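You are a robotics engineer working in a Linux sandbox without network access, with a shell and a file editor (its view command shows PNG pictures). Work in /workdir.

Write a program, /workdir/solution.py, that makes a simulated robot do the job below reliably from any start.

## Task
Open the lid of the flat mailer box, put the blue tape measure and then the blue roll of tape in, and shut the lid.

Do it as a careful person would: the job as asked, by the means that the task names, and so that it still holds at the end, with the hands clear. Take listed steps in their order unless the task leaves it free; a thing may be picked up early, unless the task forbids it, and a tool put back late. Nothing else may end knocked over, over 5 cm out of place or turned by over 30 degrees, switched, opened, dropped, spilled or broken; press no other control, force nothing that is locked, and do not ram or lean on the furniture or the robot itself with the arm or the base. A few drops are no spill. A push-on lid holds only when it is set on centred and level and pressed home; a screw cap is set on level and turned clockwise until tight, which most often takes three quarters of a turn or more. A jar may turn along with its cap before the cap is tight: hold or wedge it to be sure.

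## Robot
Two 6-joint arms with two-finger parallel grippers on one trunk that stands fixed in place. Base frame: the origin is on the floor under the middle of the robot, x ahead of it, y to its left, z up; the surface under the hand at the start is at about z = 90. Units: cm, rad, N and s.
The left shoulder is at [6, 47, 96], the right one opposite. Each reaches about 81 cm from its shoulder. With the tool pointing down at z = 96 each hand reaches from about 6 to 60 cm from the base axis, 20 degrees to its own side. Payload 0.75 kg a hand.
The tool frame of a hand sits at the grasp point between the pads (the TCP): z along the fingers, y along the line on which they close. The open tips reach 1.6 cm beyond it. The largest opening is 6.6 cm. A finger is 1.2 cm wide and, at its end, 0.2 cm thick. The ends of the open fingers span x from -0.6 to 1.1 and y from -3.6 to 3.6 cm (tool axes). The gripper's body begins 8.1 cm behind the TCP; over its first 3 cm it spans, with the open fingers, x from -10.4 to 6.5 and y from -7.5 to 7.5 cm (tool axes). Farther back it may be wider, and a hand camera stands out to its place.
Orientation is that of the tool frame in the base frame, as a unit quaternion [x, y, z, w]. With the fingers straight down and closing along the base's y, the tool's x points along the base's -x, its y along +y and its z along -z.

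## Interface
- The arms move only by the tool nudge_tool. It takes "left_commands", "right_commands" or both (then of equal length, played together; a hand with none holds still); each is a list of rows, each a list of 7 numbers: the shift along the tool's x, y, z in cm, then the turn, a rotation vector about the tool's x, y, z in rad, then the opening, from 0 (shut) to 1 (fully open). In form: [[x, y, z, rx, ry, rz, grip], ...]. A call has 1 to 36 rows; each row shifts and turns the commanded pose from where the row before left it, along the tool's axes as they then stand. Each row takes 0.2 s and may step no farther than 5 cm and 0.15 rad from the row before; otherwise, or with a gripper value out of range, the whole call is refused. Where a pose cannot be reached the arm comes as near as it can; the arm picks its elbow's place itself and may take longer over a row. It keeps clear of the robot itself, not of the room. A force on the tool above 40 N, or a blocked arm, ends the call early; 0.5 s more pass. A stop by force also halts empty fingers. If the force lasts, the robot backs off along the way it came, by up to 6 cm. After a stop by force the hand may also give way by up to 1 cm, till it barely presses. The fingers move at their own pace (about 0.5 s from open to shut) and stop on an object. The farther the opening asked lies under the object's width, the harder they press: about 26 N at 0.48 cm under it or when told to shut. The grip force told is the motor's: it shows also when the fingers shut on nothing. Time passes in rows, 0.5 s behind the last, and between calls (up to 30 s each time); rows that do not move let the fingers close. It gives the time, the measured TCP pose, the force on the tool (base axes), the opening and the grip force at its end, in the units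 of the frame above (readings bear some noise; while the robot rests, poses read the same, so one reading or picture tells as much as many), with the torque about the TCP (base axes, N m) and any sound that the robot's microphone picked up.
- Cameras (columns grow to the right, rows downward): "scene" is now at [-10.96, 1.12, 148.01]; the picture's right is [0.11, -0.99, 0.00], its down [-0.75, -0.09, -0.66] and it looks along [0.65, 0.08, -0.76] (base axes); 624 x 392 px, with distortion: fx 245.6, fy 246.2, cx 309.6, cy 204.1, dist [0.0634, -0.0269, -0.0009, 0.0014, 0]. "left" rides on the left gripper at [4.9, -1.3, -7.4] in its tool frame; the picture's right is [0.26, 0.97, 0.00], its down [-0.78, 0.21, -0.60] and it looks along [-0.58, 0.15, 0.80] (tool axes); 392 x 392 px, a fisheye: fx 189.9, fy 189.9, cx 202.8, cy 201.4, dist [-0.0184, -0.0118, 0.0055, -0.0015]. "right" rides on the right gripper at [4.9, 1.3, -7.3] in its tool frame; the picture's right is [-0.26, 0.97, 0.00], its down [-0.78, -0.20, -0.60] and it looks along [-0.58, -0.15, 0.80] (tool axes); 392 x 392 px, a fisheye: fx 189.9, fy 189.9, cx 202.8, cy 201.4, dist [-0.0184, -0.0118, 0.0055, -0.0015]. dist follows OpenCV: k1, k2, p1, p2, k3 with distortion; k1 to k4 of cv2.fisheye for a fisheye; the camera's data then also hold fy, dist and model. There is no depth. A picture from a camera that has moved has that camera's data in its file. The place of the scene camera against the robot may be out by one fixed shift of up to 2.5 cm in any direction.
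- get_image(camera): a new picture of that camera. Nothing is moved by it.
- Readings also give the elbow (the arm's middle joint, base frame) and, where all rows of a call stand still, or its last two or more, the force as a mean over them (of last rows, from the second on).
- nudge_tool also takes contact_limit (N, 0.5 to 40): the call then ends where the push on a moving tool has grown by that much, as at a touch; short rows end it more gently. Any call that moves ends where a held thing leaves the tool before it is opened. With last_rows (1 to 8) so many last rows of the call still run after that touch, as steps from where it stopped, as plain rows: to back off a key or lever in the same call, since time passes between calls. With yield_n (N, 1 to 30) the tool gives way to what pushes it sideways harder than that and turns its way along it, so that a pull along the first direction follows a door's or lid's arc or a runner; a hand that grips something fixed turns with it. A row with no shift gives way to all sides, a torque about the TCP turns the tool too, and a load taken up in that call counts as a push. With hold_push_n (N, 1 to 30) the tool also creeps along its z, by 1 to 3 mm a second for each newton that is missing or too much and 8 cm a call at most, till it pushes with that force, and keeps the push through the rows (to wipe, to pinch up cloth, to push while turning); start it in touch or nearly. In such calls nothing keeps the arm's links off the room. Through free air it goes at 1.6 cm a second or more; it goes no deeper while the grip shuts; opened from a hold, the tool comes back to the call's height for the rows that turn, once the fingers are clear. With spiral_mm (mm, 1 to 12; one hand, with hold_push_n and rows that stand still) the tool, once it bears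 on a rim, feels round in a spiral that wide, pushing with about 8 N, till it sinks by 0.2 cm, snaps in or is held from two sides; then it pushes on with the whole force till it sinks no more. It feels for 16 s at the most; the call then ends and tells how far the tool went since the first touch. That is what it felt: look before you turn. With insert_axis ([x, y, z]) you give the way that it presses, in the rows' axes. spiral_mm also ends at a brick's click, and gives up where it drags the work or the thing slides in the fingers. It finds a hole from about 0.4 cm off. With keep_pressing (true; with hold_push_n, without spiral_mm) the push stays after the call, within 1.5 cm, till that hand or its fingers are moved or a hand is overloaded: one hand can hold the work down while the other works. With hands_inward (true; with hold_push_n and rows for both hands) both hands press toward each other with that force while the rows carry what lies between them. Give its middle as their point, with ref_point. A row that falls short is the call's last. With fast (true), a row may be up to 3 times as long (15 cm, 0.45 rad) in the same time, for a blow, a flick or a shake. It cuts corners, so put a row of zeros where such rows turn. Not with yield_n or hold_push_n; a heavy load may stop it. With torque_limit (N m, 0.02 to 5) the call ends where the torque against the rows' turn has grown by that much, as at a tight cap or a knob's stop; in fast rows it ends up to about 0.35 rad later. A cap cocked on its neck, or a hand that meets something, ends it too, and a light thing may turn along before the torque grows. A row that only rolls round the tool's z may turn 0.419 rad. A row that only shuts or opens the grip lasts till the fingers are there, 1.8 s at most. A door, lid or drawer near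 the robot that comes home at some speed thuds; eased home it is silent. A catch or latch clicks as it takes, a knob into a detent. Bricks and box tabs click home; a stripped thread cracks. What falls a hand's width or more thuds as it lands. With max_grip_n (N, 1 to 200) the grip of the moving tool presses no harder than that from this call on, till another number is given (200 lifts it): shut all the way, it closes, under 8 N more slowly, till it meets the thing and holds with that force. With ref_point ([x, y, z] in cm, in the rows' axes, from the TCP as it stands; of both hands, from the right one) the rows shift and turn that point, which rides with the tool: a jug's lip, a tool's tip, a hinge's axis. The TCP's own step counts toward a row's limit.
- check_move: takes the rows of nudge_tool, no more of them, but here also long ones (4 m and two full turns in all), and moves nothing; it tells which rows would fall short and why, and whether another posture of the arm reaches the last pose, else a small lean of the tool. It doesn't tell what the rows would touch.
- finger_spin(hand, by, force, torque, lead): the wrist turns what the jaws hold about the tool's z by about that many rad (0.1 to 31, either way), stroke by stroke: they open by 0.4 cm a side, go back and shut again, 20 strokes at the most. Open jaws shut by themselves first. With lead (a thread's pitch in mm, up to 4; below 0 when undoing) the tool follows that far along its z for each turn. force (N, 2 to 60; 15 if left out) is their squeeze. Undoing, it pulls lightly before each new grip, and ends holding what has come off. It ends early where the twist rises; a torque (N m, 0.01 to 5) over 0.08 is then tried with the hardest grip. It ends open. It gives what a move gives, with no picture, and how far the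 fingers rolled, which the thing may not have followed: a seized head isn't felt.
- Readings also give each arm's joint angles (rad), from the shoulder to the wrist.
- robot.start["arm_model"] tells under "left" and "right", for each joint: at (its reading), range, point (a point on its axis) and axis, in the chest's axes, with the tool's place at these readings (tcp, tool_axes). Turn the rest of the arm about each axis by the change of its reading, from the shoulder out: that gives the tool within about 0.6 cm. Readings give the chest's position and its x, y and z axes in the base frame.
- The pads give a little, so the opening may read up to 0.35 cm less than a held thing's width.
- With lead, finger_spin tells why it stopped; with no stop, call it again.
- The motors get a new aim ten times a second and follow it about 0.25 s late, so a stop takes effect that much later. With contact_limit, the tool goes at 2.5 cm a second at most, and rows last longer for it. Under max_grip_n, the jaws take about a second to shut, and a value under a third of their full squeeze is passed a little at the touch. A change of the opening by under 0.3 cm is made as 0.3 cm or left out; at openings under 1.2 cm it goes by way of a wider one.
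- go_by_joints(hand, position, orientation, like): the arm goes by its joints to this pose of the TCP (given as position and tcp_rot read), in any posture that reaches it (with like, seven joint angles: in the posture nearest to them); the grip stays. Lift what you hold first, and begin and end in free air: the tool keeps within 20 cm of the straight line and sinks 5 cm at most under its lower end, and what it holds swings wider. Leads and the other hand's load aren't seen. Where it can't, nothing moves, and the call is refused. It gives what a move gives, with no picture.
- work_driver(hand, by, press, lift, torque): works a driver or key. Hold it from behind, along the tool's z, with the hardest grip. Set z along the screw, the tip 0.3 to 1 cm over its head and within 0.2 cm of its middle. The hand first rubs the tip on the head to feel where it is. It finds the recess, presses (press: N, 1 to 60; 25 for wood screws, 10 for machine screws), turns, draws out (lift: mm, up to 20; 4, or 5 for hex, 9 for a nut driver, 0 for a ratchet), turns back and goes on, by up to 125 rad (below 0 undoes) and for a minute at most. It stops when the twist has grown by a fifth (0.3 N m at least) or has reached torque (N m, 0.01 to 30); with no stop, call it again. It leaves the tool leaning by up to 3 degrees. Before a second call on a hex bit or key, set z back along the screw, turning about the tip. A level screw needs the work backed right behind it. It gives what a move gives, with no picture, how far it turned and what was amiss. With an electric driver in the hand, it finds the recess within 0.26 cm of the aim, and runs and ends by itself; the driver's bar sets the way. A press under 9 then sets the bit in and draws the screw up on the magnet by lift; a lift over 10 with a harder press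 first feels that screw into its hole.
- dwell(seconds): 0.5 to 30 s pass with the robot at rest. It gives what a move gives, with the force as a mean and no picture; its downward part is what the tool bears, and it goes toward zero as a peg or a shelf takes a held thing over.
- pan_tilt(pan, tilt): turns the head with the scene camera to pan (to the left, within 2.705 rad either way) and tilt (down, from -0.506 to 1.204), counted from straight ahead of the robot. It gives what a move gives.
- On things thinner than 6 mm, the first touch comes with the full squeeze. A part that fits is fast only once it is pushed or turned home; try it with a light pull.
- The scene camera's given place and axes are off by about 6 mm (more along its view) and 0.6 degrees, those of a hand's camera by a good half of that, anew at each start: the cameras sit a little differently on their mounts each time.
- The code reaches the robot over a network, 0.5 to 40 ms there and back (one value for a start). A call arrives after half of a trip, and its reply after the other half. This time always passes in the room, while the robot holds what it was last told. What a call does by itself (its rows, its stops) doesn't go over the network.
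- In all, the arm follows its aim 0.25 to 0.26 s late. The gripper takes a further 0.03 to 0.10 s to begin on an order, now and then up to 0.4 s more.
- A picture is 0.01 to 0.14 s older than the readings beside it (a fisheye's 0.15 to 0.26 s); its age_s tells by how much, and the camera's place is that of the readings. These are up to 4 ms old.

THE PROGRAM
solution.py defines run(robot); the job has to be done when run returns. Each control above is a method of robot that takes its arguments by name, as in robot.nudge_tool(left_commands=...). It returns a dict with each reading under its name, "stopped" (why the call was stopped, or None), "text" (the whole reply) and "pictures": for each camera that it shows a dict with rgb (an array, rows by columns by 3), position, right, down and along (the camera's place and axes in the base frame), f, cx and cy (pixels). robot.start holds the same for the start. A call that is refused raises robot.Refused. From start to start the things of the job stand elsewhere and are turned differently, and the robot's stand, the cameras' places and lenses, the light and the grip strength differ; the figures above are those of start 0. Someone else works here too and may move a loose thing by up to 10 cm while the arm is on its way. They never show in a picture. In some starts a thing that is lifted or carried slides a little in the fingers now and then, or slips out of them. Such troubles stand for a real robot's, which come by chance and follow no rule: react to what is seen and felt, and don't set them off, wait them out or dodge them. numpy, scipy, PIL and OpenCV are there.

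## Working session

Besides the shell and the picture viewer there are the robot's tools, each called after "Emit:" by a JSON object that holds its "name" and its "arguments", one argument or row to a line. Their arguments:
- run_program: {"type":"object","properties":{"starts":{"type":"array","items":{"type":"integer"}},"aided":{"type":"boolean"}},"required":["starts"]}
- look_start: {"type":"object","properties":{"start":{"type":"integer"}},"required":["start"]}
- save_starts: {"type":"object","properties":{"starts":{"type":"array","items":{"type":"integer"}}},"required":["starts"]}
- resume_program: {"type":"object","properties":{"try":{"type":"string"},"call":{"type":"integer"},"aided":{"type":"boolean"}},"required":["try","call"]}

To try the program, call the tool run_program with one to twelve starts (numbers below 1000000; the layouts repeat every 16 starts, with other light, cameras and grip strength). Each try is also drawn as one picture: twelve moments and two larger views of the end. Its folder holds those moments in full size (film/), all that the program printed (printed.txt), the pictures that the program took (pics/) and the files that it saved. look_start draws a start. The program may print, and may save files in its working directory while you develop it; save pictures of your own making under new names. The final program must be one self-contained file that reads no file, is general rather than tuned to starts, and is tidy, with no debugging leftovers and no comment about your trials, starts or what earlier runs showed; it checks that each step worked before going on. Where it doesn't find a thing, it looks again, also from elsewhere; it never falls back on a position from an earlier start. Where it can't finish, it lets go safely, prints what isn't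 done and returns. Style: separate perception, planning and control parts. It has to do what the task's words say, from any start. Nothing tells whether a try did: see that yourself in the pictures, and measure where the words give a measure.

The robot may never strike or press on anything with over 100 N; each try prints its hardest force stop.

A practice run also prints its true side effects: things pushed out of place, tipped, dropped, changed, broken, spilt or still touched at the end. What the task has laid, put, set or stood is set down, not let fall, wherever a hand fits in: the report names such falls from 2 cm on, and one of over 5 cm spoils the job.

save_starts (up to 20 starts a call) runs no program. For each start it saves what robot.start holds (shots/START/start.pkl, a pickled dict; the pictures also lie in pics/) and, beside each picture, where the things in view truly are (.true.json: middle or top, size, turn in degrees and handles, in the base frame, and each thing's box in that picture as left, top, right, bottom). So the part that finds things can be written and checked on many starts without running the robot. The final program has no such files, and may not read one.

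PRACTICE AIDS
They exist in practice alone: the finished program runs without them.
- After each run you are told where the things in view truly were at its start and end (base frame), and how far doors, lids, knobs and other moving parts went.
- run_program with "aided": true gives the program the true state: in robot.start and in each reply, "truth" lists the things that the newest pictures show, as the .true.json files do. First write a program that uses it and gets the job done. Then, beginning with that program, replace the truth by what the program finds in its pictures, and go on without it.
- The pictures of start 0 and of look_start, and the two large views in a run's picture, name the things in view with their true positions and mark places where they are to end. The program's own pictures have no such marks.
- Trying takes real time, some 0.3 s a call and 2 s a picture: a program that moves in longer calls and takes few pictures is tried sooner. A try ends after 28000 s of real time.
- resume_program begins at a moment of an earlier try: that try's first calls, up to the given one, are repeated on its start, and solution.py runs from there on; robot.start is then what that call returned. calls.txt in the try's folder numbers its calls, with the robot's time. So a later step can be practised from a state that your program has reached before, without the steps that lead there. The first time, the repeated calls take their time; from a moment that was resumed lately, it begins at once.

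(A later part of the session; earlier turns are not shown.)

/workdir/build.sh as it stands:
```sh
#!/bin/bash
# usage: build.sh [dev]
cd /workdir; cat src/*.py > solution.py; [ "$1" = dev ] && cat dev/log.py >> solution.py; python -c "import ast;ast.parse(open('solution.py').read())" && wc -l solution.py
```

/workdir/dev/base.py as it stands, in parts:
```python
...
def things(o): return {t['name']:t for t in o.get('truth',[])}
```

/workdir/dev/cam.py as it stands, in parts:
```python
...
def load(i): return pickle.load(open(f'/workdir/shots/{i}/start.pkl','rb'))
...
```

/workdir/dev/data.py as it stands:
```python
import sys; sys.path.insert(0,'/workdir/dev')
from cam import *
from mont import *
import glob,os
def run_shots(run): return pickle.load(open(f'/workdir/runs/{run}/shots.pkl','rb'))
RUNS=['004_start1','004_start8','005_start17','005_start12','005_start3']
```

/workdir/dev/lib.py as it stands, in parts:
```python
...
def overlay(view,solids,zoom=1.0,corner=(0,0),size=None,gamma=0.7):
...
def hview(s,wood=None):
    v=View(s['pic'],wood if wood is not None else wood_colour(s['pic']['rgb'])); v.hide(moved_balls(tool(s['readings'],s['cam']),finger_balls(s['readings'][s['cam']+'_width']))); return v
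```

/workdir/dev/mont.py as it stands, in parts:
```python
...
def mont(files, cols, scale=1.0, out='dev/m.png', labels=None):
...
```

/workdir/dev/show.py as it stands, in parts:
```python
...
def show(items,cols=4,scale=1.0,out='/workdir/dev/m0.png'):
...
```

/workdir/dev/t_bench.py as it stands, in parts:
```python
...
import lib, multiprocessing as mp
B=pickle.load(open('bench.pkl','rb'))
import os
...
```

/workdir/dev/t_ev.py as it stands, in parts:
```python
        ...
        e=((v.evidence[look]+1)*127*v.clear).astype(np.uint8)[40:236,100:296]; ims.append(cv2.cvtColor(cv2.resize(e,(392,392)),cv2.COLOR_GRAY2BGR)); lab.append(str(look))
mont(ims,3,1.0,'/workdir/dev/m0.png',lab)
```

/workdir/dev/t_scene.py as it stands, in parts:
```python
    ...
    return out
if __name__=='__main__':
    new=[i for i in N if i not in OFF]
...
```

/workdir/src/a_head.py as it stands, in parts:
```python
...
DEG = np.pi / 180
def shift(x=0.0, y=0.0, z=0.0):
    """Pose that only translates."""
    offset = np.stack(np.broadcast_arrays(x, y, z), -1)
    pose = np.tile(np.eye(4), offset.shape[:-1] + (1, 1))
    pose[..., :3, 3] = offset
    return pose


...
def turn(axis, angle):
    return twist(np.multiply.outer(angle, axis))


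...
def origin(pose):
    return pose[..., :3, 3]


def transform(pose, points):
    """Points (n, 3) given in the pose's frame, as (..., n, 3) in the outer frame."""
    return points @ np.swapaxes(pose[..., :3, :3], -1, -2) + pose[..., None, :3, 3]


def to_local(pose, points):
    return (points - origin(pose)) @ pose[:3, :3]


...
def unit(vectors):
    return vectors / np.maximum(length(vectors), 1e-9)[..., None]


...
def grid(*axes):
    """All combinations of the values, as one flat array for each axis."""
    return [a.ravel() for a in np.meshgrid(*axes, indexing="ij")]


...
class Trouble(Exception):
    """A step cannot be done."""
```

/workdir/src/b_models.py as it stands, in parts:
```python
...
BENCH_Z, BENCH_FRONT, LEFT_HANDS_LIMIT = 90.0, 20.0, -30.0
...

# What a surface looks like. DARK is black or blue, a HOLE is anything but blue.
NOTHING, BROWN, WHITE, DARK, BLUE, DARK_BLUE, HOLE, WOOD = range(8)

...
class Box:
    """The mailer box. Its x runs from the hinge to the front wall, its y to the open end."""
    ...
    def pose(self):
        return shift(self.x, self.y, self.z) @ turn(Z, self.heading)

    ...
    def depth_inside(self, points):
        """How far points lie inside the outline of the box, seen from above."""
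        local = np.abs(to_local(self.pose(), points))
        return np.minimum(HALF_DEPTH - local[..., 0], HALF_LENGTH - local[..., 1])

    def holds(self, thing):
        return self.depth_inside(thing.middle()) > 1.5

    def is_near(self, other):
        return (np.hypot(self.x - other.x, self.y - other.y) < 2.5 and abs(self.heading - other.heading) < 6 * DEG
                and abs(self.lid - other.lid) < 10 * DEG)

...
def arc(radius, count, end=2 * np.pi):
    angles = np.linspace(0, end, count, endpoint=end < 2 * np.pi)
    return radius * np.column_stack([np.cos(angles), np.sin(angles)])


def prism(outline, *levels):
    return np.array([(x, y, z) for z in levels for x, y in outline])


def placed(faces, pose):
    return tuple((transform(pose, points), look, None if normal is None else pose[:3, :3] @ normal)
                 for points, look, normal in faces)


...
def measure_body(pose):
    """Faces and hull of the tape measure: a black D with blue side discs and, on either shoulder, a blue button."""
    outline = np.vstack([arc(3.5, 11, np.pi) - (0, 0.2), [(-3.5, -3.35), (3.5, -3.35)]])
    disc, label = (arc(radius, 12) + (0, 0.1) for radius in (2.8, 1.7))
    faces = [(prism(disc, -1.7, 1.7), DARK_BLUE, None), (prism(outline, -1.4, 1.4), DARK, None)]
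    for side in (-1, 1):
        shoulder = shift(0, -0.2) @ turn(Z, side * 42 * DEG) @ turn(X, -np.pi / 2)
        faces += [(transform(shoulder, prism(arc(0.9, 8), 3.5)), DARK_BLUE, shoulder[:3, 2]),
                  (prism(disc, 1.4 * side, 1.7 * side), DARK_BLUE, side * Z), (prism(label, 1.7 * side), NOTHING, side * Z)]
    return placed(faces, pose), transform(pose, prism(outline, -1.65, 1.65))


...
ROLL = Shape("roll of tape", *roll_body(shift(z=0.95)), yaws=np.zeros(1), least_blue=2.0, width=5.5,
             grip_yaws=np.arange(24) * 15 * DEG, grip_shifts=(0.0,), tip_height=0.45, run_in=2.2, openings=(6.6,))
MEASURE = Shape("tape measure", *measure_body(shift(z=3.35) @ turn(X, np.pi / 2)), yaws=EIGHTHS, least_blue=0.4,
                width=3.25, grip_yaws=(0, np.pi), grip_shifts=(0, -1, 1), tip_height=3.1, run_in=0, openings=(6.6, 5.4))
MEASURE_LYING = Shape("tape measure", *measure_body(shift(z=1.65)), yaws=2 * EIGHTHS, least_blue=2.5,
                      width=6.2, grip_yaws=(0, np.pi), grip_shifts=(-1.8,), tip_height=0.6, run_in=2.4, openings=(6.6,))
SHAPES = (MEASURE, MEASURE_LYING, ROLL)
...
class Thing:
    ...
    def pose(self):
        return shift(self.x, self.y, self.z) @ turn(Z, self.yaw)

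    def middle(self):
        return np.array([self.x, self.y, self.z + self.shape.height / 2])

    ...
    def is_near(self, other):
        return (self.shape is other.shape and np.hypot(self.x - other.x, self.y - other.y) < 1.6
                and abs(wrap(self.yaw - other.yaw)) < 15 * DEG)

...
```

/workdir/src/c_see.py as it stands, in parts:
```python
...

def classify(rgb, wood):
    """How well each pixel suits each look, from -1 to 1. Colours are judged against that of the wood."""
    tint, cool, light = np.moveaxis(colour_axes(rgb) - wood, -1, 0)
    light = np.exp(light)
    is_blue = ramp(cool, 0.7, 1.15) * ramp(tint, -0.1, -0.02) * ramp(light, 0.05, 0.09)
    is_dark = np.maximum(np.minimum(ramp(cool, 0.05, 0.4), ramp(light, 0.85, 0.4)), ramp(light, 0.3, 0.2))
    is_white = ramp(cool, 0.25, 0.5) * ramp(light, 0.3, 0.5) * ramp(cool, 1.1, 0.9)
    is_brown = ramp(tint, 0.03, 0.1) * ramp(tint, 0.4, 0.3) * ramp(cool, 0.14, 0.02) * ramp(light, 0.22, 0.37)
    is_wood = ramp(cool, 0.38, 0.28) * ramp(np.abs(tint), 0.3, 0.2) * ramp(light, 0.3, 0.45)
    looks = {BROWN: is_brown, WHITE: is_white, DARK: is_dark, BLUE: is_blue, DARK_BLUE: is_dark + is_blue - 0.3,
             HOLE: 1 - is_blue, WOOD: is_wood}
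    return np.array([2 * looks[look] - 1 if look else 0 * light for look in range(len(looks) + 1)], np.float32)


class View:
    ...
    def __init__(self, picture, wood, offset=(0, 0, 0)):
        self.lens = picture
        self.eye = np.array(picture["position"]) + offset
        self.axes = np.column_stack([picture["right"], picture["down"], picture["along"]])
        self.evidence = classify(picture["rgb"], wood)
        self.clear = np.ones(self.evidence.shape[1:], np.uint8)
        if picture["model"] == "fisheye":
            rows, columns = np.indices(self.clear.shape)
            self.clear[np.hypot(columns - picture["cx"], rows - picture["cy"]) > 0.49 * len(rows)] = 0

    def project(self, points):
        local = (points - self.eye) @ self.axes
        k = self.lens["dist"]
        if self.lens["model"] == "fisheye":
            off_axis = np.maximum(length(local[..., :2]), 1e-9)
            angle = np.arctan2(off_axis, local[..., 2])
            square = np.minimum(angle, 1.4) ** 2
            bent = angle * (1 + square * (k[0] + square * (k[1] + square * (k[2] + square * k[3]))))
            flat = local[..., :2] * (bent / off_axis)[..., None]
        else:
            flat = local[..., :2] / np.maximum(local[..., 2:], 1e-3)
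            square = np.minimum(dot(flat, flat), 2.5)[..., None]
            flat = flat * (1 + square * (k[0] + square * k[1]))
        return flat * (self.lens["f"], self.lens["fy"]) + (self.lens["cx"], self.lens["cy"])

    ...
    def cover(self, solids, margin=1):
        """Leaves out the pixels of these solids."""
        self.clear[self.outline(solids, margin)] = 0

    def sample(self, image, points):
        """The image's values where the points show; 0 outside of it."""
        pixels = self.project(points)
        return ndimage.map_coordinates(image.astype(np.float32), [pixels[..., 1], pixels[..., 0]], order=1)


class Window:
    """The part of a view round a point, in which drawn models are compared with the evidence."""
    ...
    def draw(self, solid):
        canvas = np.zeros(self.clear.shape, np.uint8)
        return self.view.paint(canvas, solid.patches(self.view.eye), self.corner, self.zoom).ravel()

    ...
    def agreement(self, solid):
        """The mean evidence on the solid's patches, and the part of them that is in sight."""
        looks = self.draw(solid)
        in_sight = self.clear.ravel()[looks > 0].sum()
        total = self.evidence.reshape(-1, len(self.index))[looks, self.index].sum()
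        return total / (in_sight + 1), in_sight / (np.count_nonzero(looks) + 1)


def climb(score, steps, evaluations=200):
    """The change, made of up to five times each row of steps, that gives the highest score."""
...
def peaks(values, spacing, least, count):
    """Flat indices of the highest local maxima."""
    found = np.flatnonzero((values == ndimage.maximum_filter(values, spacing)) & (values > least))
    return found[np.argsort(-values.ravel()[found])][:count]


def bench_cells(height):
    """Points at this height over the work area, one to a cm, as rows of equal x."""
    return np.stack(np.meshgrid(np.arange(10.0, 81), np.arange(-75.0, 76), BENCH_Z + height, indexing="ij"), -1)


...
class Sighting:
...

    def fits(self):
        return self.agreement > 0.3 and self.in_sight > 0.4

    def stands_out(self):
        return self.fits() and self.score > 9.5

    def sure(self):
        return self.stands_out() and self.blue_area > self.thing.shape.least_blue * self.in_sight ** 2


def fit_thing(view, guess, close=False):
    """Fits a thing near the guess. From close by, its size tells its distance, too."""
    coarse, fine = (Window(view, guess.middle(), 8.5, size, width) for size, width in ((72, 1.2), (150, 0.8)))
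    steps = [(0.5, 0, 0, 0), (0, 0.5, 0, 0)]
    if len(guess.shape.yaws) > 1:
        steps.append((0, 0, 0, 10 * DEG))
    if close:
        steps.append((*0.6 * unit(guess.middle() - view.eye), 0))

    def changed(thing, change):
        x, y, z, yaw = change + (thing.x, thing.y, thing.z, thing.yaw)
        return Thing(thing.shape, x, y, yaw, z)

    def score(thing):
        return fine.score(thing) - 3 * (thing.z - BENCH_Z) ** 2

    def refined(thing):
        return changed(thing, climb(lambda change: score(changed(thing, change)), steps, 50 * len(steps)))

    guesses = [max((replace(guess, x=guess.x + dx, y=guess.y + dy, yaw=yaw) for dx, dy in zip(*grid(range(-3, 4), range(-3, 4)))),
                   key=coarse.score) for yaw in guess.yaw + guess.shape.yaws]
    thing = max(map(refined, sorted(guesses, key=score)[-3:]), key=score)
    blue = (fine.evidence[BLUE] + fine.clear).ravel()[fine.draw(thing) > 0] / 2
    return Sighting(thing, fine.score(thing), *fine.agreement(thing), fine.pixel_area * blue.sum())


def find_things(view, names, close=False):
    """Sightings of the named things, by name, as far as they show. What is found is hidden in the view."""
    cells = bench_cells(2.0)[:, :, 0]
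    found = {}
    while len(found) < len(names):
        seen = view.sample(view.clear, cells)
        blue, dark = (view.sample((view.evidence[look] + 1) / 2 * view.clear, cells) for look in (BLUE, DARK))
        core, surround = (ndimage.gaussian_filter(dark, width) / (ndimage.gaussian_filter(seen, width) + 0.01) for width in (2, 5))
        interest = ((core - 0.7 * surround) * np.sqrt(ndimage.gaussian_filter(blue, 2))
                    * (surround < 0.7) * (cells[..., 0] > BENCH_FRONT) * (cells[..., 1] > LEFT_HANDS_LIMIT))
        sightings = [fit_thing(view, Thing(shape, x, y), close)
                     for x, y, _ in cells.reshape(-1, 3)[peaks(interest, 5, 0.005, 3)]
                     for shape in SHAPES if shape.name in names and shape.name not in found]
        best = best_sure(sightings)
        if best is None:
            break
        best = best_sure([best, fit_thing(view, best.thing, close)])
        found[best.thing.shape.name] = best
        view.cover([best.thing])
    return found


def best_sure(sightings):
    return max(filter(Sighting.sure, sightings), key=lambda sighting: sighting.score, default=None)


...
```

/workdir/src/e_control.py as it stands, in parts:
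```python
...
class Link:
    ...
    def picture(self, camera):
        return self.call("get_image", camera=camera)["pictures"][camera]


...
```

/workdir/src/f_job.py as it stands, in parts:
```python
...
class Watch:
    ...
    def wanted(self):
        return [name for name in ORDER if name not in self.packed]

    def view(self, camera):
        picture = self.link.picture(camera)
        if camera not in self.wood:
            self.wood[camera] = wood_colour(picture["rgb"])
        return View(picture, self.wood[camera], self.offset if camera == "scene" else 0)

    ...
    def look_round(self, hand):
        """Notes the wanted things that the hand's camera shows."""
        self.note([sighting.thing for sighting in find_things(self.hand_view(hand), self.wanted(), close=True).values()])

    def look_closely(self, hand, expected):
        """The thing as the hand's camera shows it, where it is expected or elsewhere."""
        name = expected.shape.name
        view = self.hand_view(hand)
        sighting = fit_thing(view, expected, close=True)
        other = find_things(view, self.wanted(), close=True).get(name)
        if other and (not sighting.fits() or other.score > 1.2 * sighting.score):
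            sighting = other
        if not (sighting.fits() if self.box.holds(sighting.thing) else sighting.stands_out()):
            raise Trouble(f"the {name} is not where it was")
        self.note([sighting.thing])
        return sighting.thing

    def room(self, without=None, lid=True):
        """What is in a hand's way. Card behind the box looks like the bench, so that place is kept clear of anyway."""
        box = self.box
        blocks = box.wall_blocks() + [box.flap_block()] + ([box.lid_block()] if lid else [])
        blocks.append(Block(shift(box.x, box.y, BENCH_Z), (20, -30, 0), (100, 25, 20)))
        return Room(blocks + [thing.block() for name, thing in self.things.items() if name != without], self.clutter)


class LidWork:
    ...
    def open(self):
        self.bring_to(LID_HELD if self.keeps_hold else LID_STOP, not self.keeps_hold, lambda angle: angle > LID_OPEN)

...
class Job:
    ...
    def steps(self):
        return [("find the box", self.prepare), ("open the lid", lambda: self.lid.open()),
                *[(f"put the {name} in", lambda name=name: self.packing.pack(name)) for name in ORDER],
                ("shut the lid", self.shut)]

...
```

```bash
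cd /workdir; python - <<'EOF'
import re
p='src/c_see.py'; s=open(p).read()
s=s.replace('''def classify(rgb, wood):
    """How well each pixel suits each look, from -1 to 1. Colours are judged against that of the wood."""''','''def classify(rgb, wood, close):
    """How well each pixel suits each look; below 0 it does not. Colours are judged against that of the wood.

    From close by, blue stands apart from black; from afar they run together.
    """''')
s=s.replace('''    looks = {BROWN: is_brown, WHITE: is_white, DARK: is_dark, BLUE: is_blue, DARK_BLUE: is_dark + is_blue - 0.3,
             HOLE: 1 - is_blue, WOOD: is_wood}
''','''    looks = {BROWN: is_brown, WHITE: is_white, WOOD: is_wood, DARK: is_dark, BLUE: is_blue, HOLE: 1 - is_blue,
             BLACK_PART: is_dark - 1.5 * is_blue if close else is_dark,
             BLUE_PART: 0.5 * is_dark + 2 * is_blue - 0.1 if close else is_dark + is_blue - 0.3}
''')
s=s.replace('''        self.evidence = classify(picture["rgb"], wood)
        self.clear = np.ones(self.evidence.shape[1:], np.uint8)
        if picture["model"] == "fisheye":
''','''        self.on_hand = picture["model"] == "fisheye"
        self.evidence = classify(picture["rgb"], wood, close=self.on_hand)
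        self.clear = np.ones(self.evidence.shape[1:], np.uint8)
        if self.on_hand:
''')
s=s.replace('''        if self.lens["model"] == "fisheye":''','''        if self.on_hand:''')
s=s.replace("def fit_thing(view, guess, close=False):","def fit_thing(view, guess):").replace("    if close:\n        steps.append","    if view.on_hand:\n        steps.append")
s=s.replace("def find_things(view, names, close=False):","def find_things(view, names):").replace("fit_thing(view, Thing(shape, x, y), close)","fit_thing(view, Thing(shape, x, y))").replace("fit_thing(view, best.thing, close)","fit_thing(view, best.thing)")
s=s.replace('''    def fits(self):
        return self.agreement > 0.3 and self.in_sight > 0.4

    def stands_out(self):
        return self.fits() and self.score > 9.5

    def sure(self):
        return self.stands_out() and self.blue_area > self.thing.shape.least_blue * self.in_sight ** 2
''','''    def signs(self):
        """How many of two signs there are that the thing is there: its outline stands out, and its blue shows."""
        if self.agreement < 0.3 or self.in_sight < 0.4:
            return 0
        return int(self.score > 9.5) + int(self.blue_area > self.thing.shape.least_blue * self.in_sight ** 2)

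    def likely(self):
        return self.signs() > 0

    def sure(self):
        return self.signs() > 1
''')
open(p,'w').write(s)
p='src/b_models.py'; s=open(p).read()
s=s.replace('''# What a surface looks like. DARK is black or blue, a HOLE is anything but blue.
NOTHING, BROWN, WHITE, DARK, BLUE, DARK_BLUE, HOLE, WOOD = range(8)''','''# What a surface looks like. DARK is black or blue, a HOLE is anything but blue.
NOTHING, BROWN, WHITE, WOOD, DARK, BLUE, HOLE, BLACK_PART, BLUE_PART = range(9)''')
s=s.replace("DARK_BLUE","BLUE_PART").replace("(prism(outline, -1.4, 1.4), DARK, None)","(prism(outline, -1.4, 1.4), BLACK_PART, None)")
open(p,'w').write(s)
p='src/f_job.py'; s=open(p).read()
s=s.replace(", close=True","")
s=s.replace('''        if other and (not sighting.fits() or other.score > 1.2 * sighting.score):
            sighting = other
        if not (sighting.fits() if self.box.holds(sighting.thing) else sighting.stands_out()):
''','''        if other and (not sighting.likely() or other.score > 1.3 * sighting.score):
            sighting = other
        if not sighting.likely():
''')
open(p,'w').write(s)
EOF
cd dev; cat > t_look.py <<'EOF'
"""look_closely's decision on the benchmark hand views: with the right expectation, and with the thing displaced or of the other shape."""
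from lib import *
import multiprocessing as mp
B=pickle.load(open('bench.pkl','rb'))
if len(sys.argv)>1: B=[b for b in B if any(b['run'].startswith(a) for a in sys.argv[1:])]
def decide(b,g):
    class W(Watch):
        def hand_view(s,h):
            v=hview(b,b['wood']); v.cover([s.things[n] for n in s.packed]); return v
        def note(s,t): pass
    w=W(None,None); w.box=Box(**b['box']); w.things={k:Thing(SHAPES[t[0]],*t[1:]) for k,t in b['true'].items()}
    if b['name']==ROLL.name: w.packed={MEASURE.name}
    try: return w.look_closely(None,g)
    except Trouble: return None
def one(k):
    b=B[k]; t=b['true'][b['name']]; T=Thing(SHAPES[t[0]],*t[1:]); rng=np.random.default_rng(k); a=rng.uniform(0,7); r=rng.uniform(4,10)
    gs=[replace(T,x=T.x+rng.normal()*.6,y=T.y+rng.normal()*.6,yaw=T.yaw+rng.normal()*.1), replace(T,x=T.x+r*np.cos(a),y=T.y+r*np.sin(a))]
    if T.shape is not ROLL: gs.append(replace(gs[0],shape=MEASURE if T.shape is MEASURE_LYING else MEASURE_LYING))
    out=[]
    for j,g in enumerate(gs):
        f=decide(b,g)
        if f is None: out.append(f'{j}:none'); continue
        d=to_local(T.pose(),origin(f.pose())); y=0 if T.shape is ROLL else ((f.yaw-T.yaw)/DEG+90)%180-90
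        if f.shape is not T.shape: out.append(f'{j}:shape')
        elif np.abs(d).max()>1.2 or abs(y)>9: out.append(f'{j}:{d} {y:.0f}')
    return out
if __name__=='__main__':
    with mp.Pool(2) as p:
        for b,o in zip(B,p.map(one,range(len(B)))):
            if o: print(b['run'],b['i'],b['name'][:4],'in box' if Box(**b['box']).depth_inside(np.array([*b['true'][b['name']][1:3],90]))>0 else '',o)
    print(len(B),'views')
EOF
time python t_look.py
```

```text
004_start1 33 roll in box ['1:none']
006_start0 27 tape in box ['1:[ 5.05 -0.74 -0.25] 3', '2:shape']
007_start3 14 tape  ['0:[ 1.37 -0.14  0.13] -4', '1:[ 1.4  -0.13  0.13] -5', '2:[ 1.4  -0.13  0.13] -5']
007_start3 15 tape  ['1:[ 5.2  -1.22  0.26] -31', '2:[ 5.2  -1.22  0.26] -31']
007_start3 16 tape  ['1:[ 1.68 -1.22  0.6 ] -27', '2:shape']
007_start3 27 tape in box ['0:[ 1.3  -0.73  0.06] -0', '1:[ 6.14 -1.08 -0.11] -11', '2:[ 6.14 -1.08 -0.11] -11']
009_start12 17 tape  ['0:[ 4.91 -2.01  0.07] 41', '1:[ 4.88 -2.02  0.12] 40', '2:[ 4.91 -2.01  0.07] 41']
009_start12 23 tape  ['1:[ 4.62 -1.61  0.3 ] -25', '2:[ 4.62 -1.61  0.3 ] -25']
009_start12 24 tape  ['1:[ 6.47 -1.01  0.18] -20', '2:shape']
009_start12 27 tape  ['1:[ 5.06 -1.13  0.28] -4', '2:shape']
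009_start12 36 tape  ['1:shape', '2:shape']
85 views
real	5m14.436s
user	9m56.155s
sys	0m1.815s
```

```bash
cd /workdir/dev; cat > t_one.py <<'EOF'
from lib import *
import lib
B=pickle.load(open('bench.pkl','rb')); ims=[];lab=[]
ft=lib.fit_thing
for a in sys.argv[1:]:
    run,i=a.split(':'); b=[b for b in B if b['run']==run and b['i']==int(i)][0]
    t=b['true'][b['name']]; T=Thing(SHAPES[t[0]],*t[1:])
    def spy(v,g):
        s=ft(v,g); print('   ',SHAPES.index(g.shape),np.array([g.x-T.x,g.y-T.y]),'->',np.array([s.thing.x-T.x,s.thing.y-T.y,s.thing.z-90,(s.thing.yaw-T.yaw)/DEG]),np.array([s.score,s.agreement,s.in_sight,s.blue_area])); return s
    lib.fit_thing=spy; print(a); v=hview(b,b['wood']); spy(v,T)
    F=find_things(v,[b['name']]); ims.append(overlay(v,[s.thing for s in F.values()],1.5,(60,0),(420,420))); lab.append(a)
mont(ims,3,1.0,'/workdir/dev/m0.png',lab)
EOF
python t_one.py 007_start3:15 009_start12:17 006_start0:27
```

```text
007_start3:15
    0 [0. 0.] -> [ 0.77  0.04  0.39 -0.53] [14.4   0.71  1.    0.93]
    0 [ 8.  -1.2] -> [  4.91  -2.1    0.26 -31.4 ] [15.25  0.68  1.    2.66]
    1 [ 8.  -1.2] -> [  9.1   -0.8   -0.01 -32.41] [12.35  0.63  1.    2.03]
    0 [  8.  -14.2] -> [ 10.63 -12.9    0.03  -7.6 ] [3.27 0.25 0.63 0.  ]
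    1 [  8.  -14.2] -> [ 10.44 -12.17  -0.06 -83.94] [6.87 0.24 0.92 0.39]
    0 [ 4.91 -2.1 ] -> [  4.74  -1.97   0.36 -29.15] [13.51  0.7   1.    2.18]
009_start12:17
    0 [0. 0.] -> [-0.8  -0.28  0.2  -7.16] [12.5   0.73  1.    0.88]
    0 [13.9 -1. ] -> [14.38  0.73  0.1  16.51] [8.62 0.85 0.22 3.37]
    1 [13.9 -1. ] -> [ 14.02   0.16   0.16 217.08] [10.46  0.66  0.3   4.31]
    0 [-3.1 -7. ] -> [-4.46 -2.87  0.07 41.33] [16.62  0.84  1.    3.48]
    1 [-3.1 -7. ] -> [ -3.88  -4.06   0.09 273.73] [11.02  0.69  1.    3.15]
    0 [-2.1 -4. ] -> [ -0.82  -0.32   0.32 174.73] [16.6   0.75  1.    1.34]
    1 [-2.1 -4. ] -> [ -1.04  -1.58   0.17 -46.32] [13.51  0.56  1.    2.23]
    0 [-4.46 -2.87] -> [-0.84 -0.17  0.33 -8.24] [16.52  0.73  1.    1.52]
006_start0:27
    0 [0. 0.] -> [-0.43 -0.68  0.57 -0.14] [17.72  0.94  1.    2.27]
    0 [ 3.4 -2.4] -> [  2.74  -4.43   0.13 -26.1 ] [13.19  0.6   1.    2.64]
    1 [ 3.4 -2.4] -> [  1.76  -1.68   0.15 179.31] [12.99  0.57  1.    4.84]
    0 [ 9.4 20.6] -> [  9.75  23.02  -0.   -68.02] [4.22 0.66 0.28 0.31]
    1 [ 9.4 20.6] -> [ 9.76 23.39 -0.07 95.49] [5.21 0.52 0.35 0.53]
    0 [ 2.74 -4.43] -> [ 3.75 -3.5   0.1   5.8 ] [13.65  0.72  1.    2.35]
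```

View /workdir/dev/m0.png

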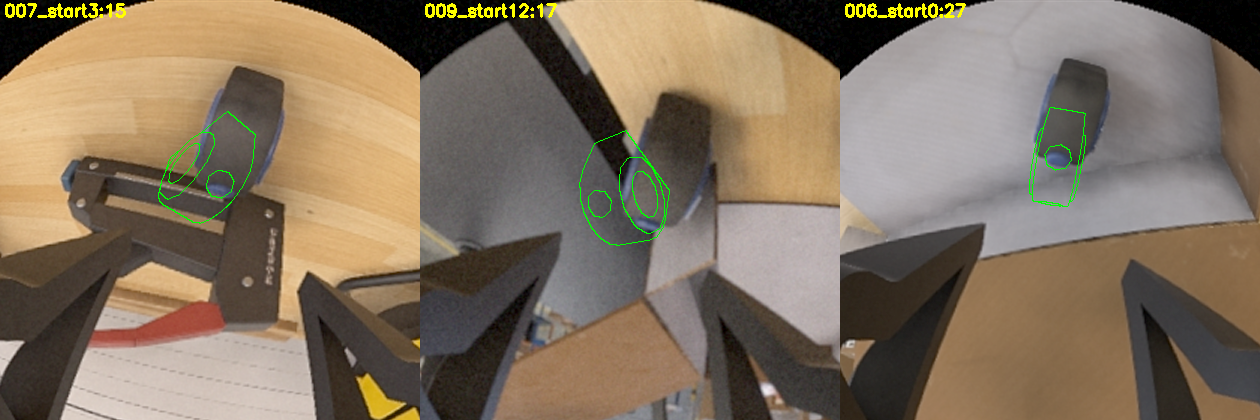

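```bash
cd /workdir; python - <<'EOF'
p='src/c_see.py'; s=open(p).read()
a=s.index("def fit_thing(view, guess):"); b=s.index("def best_sure(sightings):")
s=s[:a]+'''def thing_window(view, thing, size=150, edge_width=0.8):
    """Its scale is taken at one height for all things, so that their scores can be compared."""
    sight = thing.middle() - view.eye
    return Window(view, view.eye + sight * (BENCH_Z + 2.5 - view.eye[2]) / sight[2], 9, size, edge_width)


def fit_thing(view, guess):
    """Fits a thing near the guess. From close by, its size tells its distance, too."""
    coarse, fine = thing_window(view, guess, 72, 1.2), thing_window(view, guess)
    steps = [(0.5, 0, 0, 0), (0, 0.5, 0, 0)]
    if len(guess.shape.yaws) > 1:
        steps.append((0, 0, 0, 10 * DEG))
    if view.on_hand:
        steps.append((*0.6 * unit(guess.middle() - view.eye), 0))

    def changed(thing, change):
        x, y, z, yaw = change + (thing.x, thing.y, thing.z, thing.yaw)
        return Thing(thing.shape, x, y, yaw, z)

    def score(thing):
        return fine.score(thing) - 3 * (thing.z - BENCH_Z) ** 2

    def refined(thing):
        return changed(thing, climb(lambda change: score(changed(thing, change)), steps, 50 * len(steps)))

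    guesses = [max((replace(guess, x=guess.x + dx, y=guess.y + dy, yaw=yaw) for dx, dy in zip(*grid(range(-3, 4), range(-3, 4)))),
                   key=coarse.score) for yaw in guess.yaw + guess.shape.yaws]
    return sighting_of(view, max(map(refined, sorted(guesses, key=score)[-3:]), key=score))


def sighting_of(view, thing):
    window = thing_window(view, thing)
    blue = (window.evidence[BLUE] + window.clear).ravel()[window.draw(thing) > 0] / 2
    return Sighting(thing, window.score(thing), *window.agreement(thing), window.pixel_area * blue.sum())


def guesses_for(view, shape):
    """The thing at those places on the bench where a dark spot with some blue shows."""
    cells = bench_cells(0.7 * shape.height)[:, :, 0]
    seen = view.sample(view.clear, cells)
    blue, dark = (view.sample((view.evidence[look] + 1) / 2 * view.clear, cells) for look in (BLUE, DARK))
    core, surround = (ndimage.gaussian_filter(dark, width) / (ndimage.gaussian_filter(seen, width) + 0.01) for width in (2, 5))
    interest = ((core - 0.7 * surround) * np.sqrt(ndimage.gaussian_filter(blue, 2))
                * (surround < 0.7) * (cells[..., 0] > BENCH_FRONT) * (cells[..., 1] > LEFT_HANDS_LIMIT))
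    return [Thing(shape, x, y) for x, y, _ in cells.reshape(-1, 3)[peaks(interest, 5, 0.005, 3)]]


def find_things(view, names):
    """Sightings of the named things, by name, as far as they show. What is found is hidden in the view."""
    found = {}
    while len(found) < len(names):
        best = best_sure([fit_thing(view, guess) for shape in SHAPES if shape.name in names and shape.name not in found
                          for guess in guesses_for(view, shape)])
        if best is None:
            break
        best = best_sure([best, fit_thing(view, best.thing)])
        found[best.thing.shape.name] = best
        view.cover([best.thing])
    return found


'''+s[b:]
open(p,'w').write(s)
EOF
cd dev; time python t_look.py; time python t_scene.py "[None]"
```

```text
004_start1 33 roll in box ['1:none']
005_start12 23 tape  ['2:shape']
006_start0 27 tape in box ['1:[ 5.06 -0.73 -0.25] 2', '2:shape']
007_start3 14 tape  ['0:[ 1.24 -0.13  0.2 ] -4', '1:[ 1.3  -0.1   0.11] -3', '2:[ 1.3  -0.1   0.11] -3']
007_start3 19 tape  ['1:[ 5.18 -0.87  0.27] -18']
007_start3 27 tape in box ['0:[ 1.41 -0.77 -0.11] -1', '1:[ 1.43 -0.76 -0.06] -1', '2:[ 1.43 -0.76 -0.06] -1']
009_start12 15 tape  ['1:[ 5.15 -1.43  0.03] -14', '2:shape']
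009_start12 17 tape  ['1:[ 4.86 -1.97  0.17] 40', '2:shape']
009_start12 24 tape  ['1:[ 6.27 -1.05  0.29] -21']
009_start12 27 tape  ['1:[ 4.98 -1.11  0.28] -4', '2:shape']
85 views
variant None
  tape measure missing [] wrong [] rms [0.38 0.39 2.71] max [1.05 0.91 7.89] min [13.78  0.42  0.46]
  roll of tape missing [] wrong [] rms [0.33 0.24 0.  ] max [1.06 0.51 0.  ] min [10.83  0.86  2.07]
real	6m18.111s
user	12m5.721s
sys	0m2.089s

real	1m50.045s
user	3m10.003s
sys	0m0.641s
```

```bash
cd /workdir/dev; python t_one.py 007_start3:19 009_start12:15 006_start0:27 005_start12:23 004_start1:33 009_start12:24
```

```text
007_start3:19
    0 [0. 0.] -> [ 0.5   0.09  0.49 -1.94] [15.4   0.64  1.    0.95]
    0 [ 5.  -0.2] -> [ 1.21 -0.19  0.05 -3.  ] [14.51  0.7   1.    0.98]
    0 [  5.  -11.2] -> [  9.16 -12.83   0.04 -78.87] [2.85 0.09 0.45 0.27]
    1 [ 8.  -1.2] -> [  9.55  -1.03  -0.04 -38.  ] [10.68  0.58  1.    1.86]
    1 [  7.  -13.2] -> [ 10.3  -12.2    0.11 -91.81] [5.81 0.31 0.77 0.28]
    0 [ 1.21 -0.19] -> [ 0.47  0.04  0.53 -3.01] [15.5   0.64  1.    0.97]
009_start12:15
    0 [0. 0.] -> [-0.64  0.12  0.31 -3.08] [14.08  0.69  1.    1.39]
    0 [12.9  2. ] -> [ 14.53  -0.62   0.1  177.14] [12.35  0.02  0.93  8.41]
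    0 [-2.1 -1. ] -> [ -0.69   0.12   0.28 176.7 ] [13.88  0.69  1.    1.4 ]
    1 [13.9  0. ] -> [ 13.89  -0.07  -0.4  215.5 ] [22.76  0.54  0.89  9.01]
    1 [-3.1 -3. ] -> [ -1.67  -1.87   0.27 -55.2 ] [12.22  0.62  1.    2.9 ]
    1 [13.89 -0.07] -> [ 13.75   0.05  -0.36 306.98] [22.6   0.47  0.9   8.83]
006_start0:27
    0 [0. 0.] -> [-0.36 -0.7   0.5   1.23] [19.02  0.93  1.    2.48]
    0 [ 2.4 -1.4] -> [  2.85  -4.45   0.24 -25.46] [14.09  0.59  1.    2.92]
    0 [ 7.4 18.6] -> [  9.78  22.95  -0.   -67.74] [4.57 0.59 0.3  0.4 ]
    1 [ 3.4 -2.4] -> [  1.68  -1.58   0.24 183.12] [11.24  0.56  1.    4.18]
    1 [ 9.4 19.6] -> [ 9.55 23.27  0.   94.82] [5.2  0.52 0.34 0.54]
    0 [ 2.85 -4.45] -> [  2.89  -4.21   0.32 -20.41] [14.58  0.63  1.    2.9 ]
005_start12:23
    1 [0. 0.] -> [-0.13 -0.13  0.35 -1.76] [43.7   1.62  1.   10.77]
    0 [0.7 0.9] -> [-0.52 -0.9   0.08 97.94] [36.98  1.22  1.   12.6 ]
    0 [10.7  1.9] -> [ 8.54  3.23  0.01 57.67] [5.2  0.83 0.13 2.04]
    0 [-10.3  -7.1] -> [ -9.2   -3.93   0.02 150.95] [6.68 0.56 0.84 0.6 ]
    1 [-0.3 -0.1] -> [-0.15 -0.2   0.25 -2.02] [43.46  1.64  1.   10.83]
    1 [10.7  0.9] -> [ 10.36   1.2    0.04 224.46] [7.51 0.75 0.24 2.54]
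    1 [-10.3  -8.1] -> [ -9.92  -2.21   0.35 253.42] [7.69 0.72 0.9  0.13]
    1 [-0.15 -0.2 ] -> [-0.14 -0.2   0.28 -1.56] [43.65  1.63  1.   10.82]
004_start1:33
    2 [0. 0.] -> [-0.93 -0.76 -0.08  0.  ] [12.5   1.83  1.    5.08]
    2 [-0.6  9.7] -> [-3.16  7.13  0.09 54.  ] [ 0.42 -0.02  0.89  0.61]
    2 [ 2.4 10.7] -> [ 2.89  5.46  0.01 54.  ] [1.21 0.21 1.   0.87]
009_start12:24
    0 [0. 0.] -> [-0.49 -0.84  0.11 -1.04] [11.8   0.66  1.    0.49]
    0 [-1.1  0. ] -> [ -0.49  -0.81   0.33 178.43] [12.25  0.66  1.    0.55]
    0 [-4.1 -5. ] -> [-4.45 -2.66  0.39 40.96] [11.99  0.65  1.    2.83]
    1 [-4.1 -7. ] -> [-4.5  -4.46  0.22 63.23] [8.66 0.61 1.   2.1 ]
    0 [-0.49 -0.81] -> [ -0.53  -0.85   0.29 177.67] [12.35  0.67  1.    0.55]
```

View /workdir/dev/m0.png

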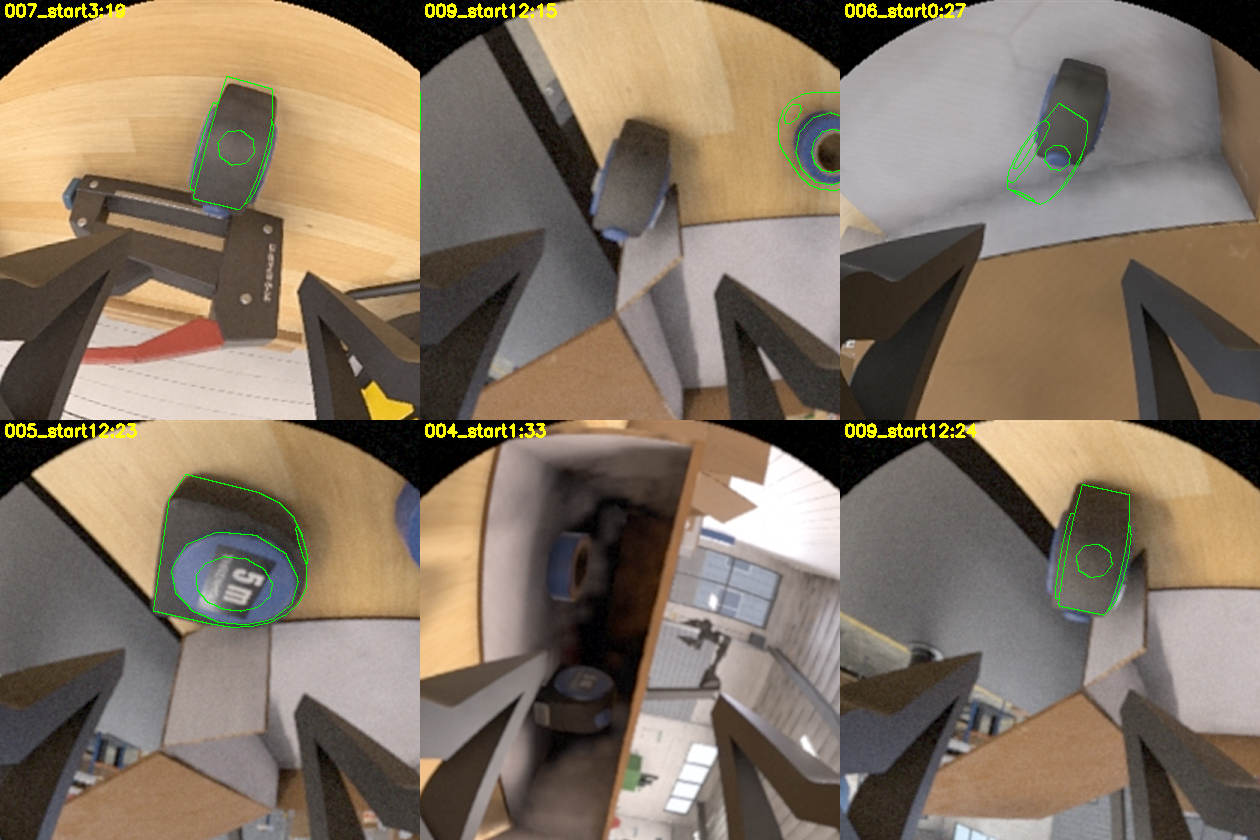

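```bash
cd /workdir; python - <<'EOF'
p='src/b_models.py'; s=open(p).read()
a=s.index("    faces = [(prism(disc, -1.7, 1.7)"); b=s.index("    return placed(faces, pose), transform(pose, prism(outline")
s=s[:a]+'''    back, front = [(prism(disc, -1.7, 1.7), BLUE_PART, None)], []
    for side in (-1, 1):
        shoulder = shift(0, -0.2) @ turn(Z, side * 42 * DEG) @ turn(X, -np.pi / 2)
        button = transform(shoulder, prism(arc(0.75, 8), 3.4, 3.95))
        back.append((button, BLUE_PART, None))
        front += [(button, BLUE_PART, shoulder[:3, 2]), (prism(disc, 1.4 * side, 1.7 * side), BLUE_PART, side * Z),
                  (prism(label, 1.7 * side), NOTHING, side * Z)]
    faces = back + [(prism(outline, -1.4, 1.4), BLACK_PART, None)] + front
'''+s[b:]
open(p,'w').write(s)
p='src/f_job.py'; s=open(p).read()
a=s.index("        sighting = fit_thing(view, expected)"); b=s.index("    def room(self")
s=s[:a]+'''        sightings = [fit_thing(view, expected), find_things(view, self.wanted()).get(name)]
        likely = [sighting for sighting in sightings if sighting and sighting.likely()]
        if not likely:
            raise Trouble(f"the {name} is not where it was")
        thing = max(likely, key=lambda sighting: sighting.score * (1.3 if sighting.thing.is_near(expected) else 1)).thing
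        self.note([thing])
        return thing

'''+s[b:]
open(p,'w').write(s)
EOF
cd dev; python t_one.py 007_start3:19 009_start12:16 006_start0:27 005_start12:23 009_start12:18 009_start12:24 | grep -A1 start
```

```text
007_start3:19
    0 [0. 0.] -> [ 1.09 -0.06  0.14 -1.  ] [17.86  0.78  1.    1.71]
--
009_start12:16
    0 [0. 0.] -> [-0.93  0.62  0.12 -5.73] [20.83  0.69  1.    4.92]
--
006_start0:27
    0 [0. 0.] -> [-0.54 -0.58  0.8   0.34] [23.46  1.03  1.    3.52]
--
005_start12:23
    1 [0. 0.] -> [-0.15 -0.21  0.27  0.54] [42.91  1.56  1.   10.99]
--
009_start12:18
    0 [0. 0.] -> [-0.45 -0.09  0.06 -1.79] [28.46  0.98  1.    5.27]
--
009_start12:24
    0 [0. 0.] -> [-0.51 -0.82  0.34 -1.6 ] [14.58  0.74  1.    1.08]
```

View /workdir/dev/m0.png

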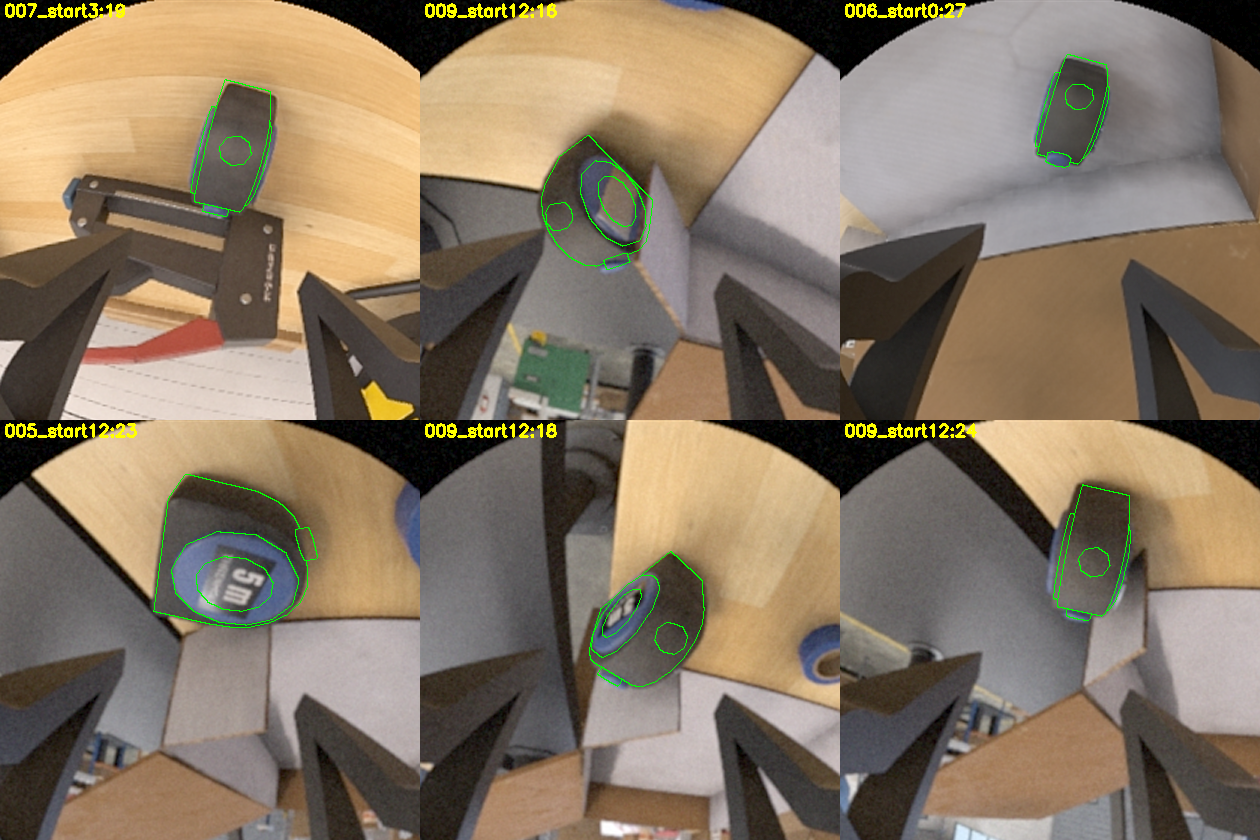

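```bash
cd /workdir; ./build.sh dev; cd dev; (python t_look.py; python t_scene.py "[None]") > bench.out 2>&1; cat bench.out
```

```text
1595 solution.py
Still running in the background as job /tmp/bash_jobs.1000/c382e877ed60 (pid 3559).
```

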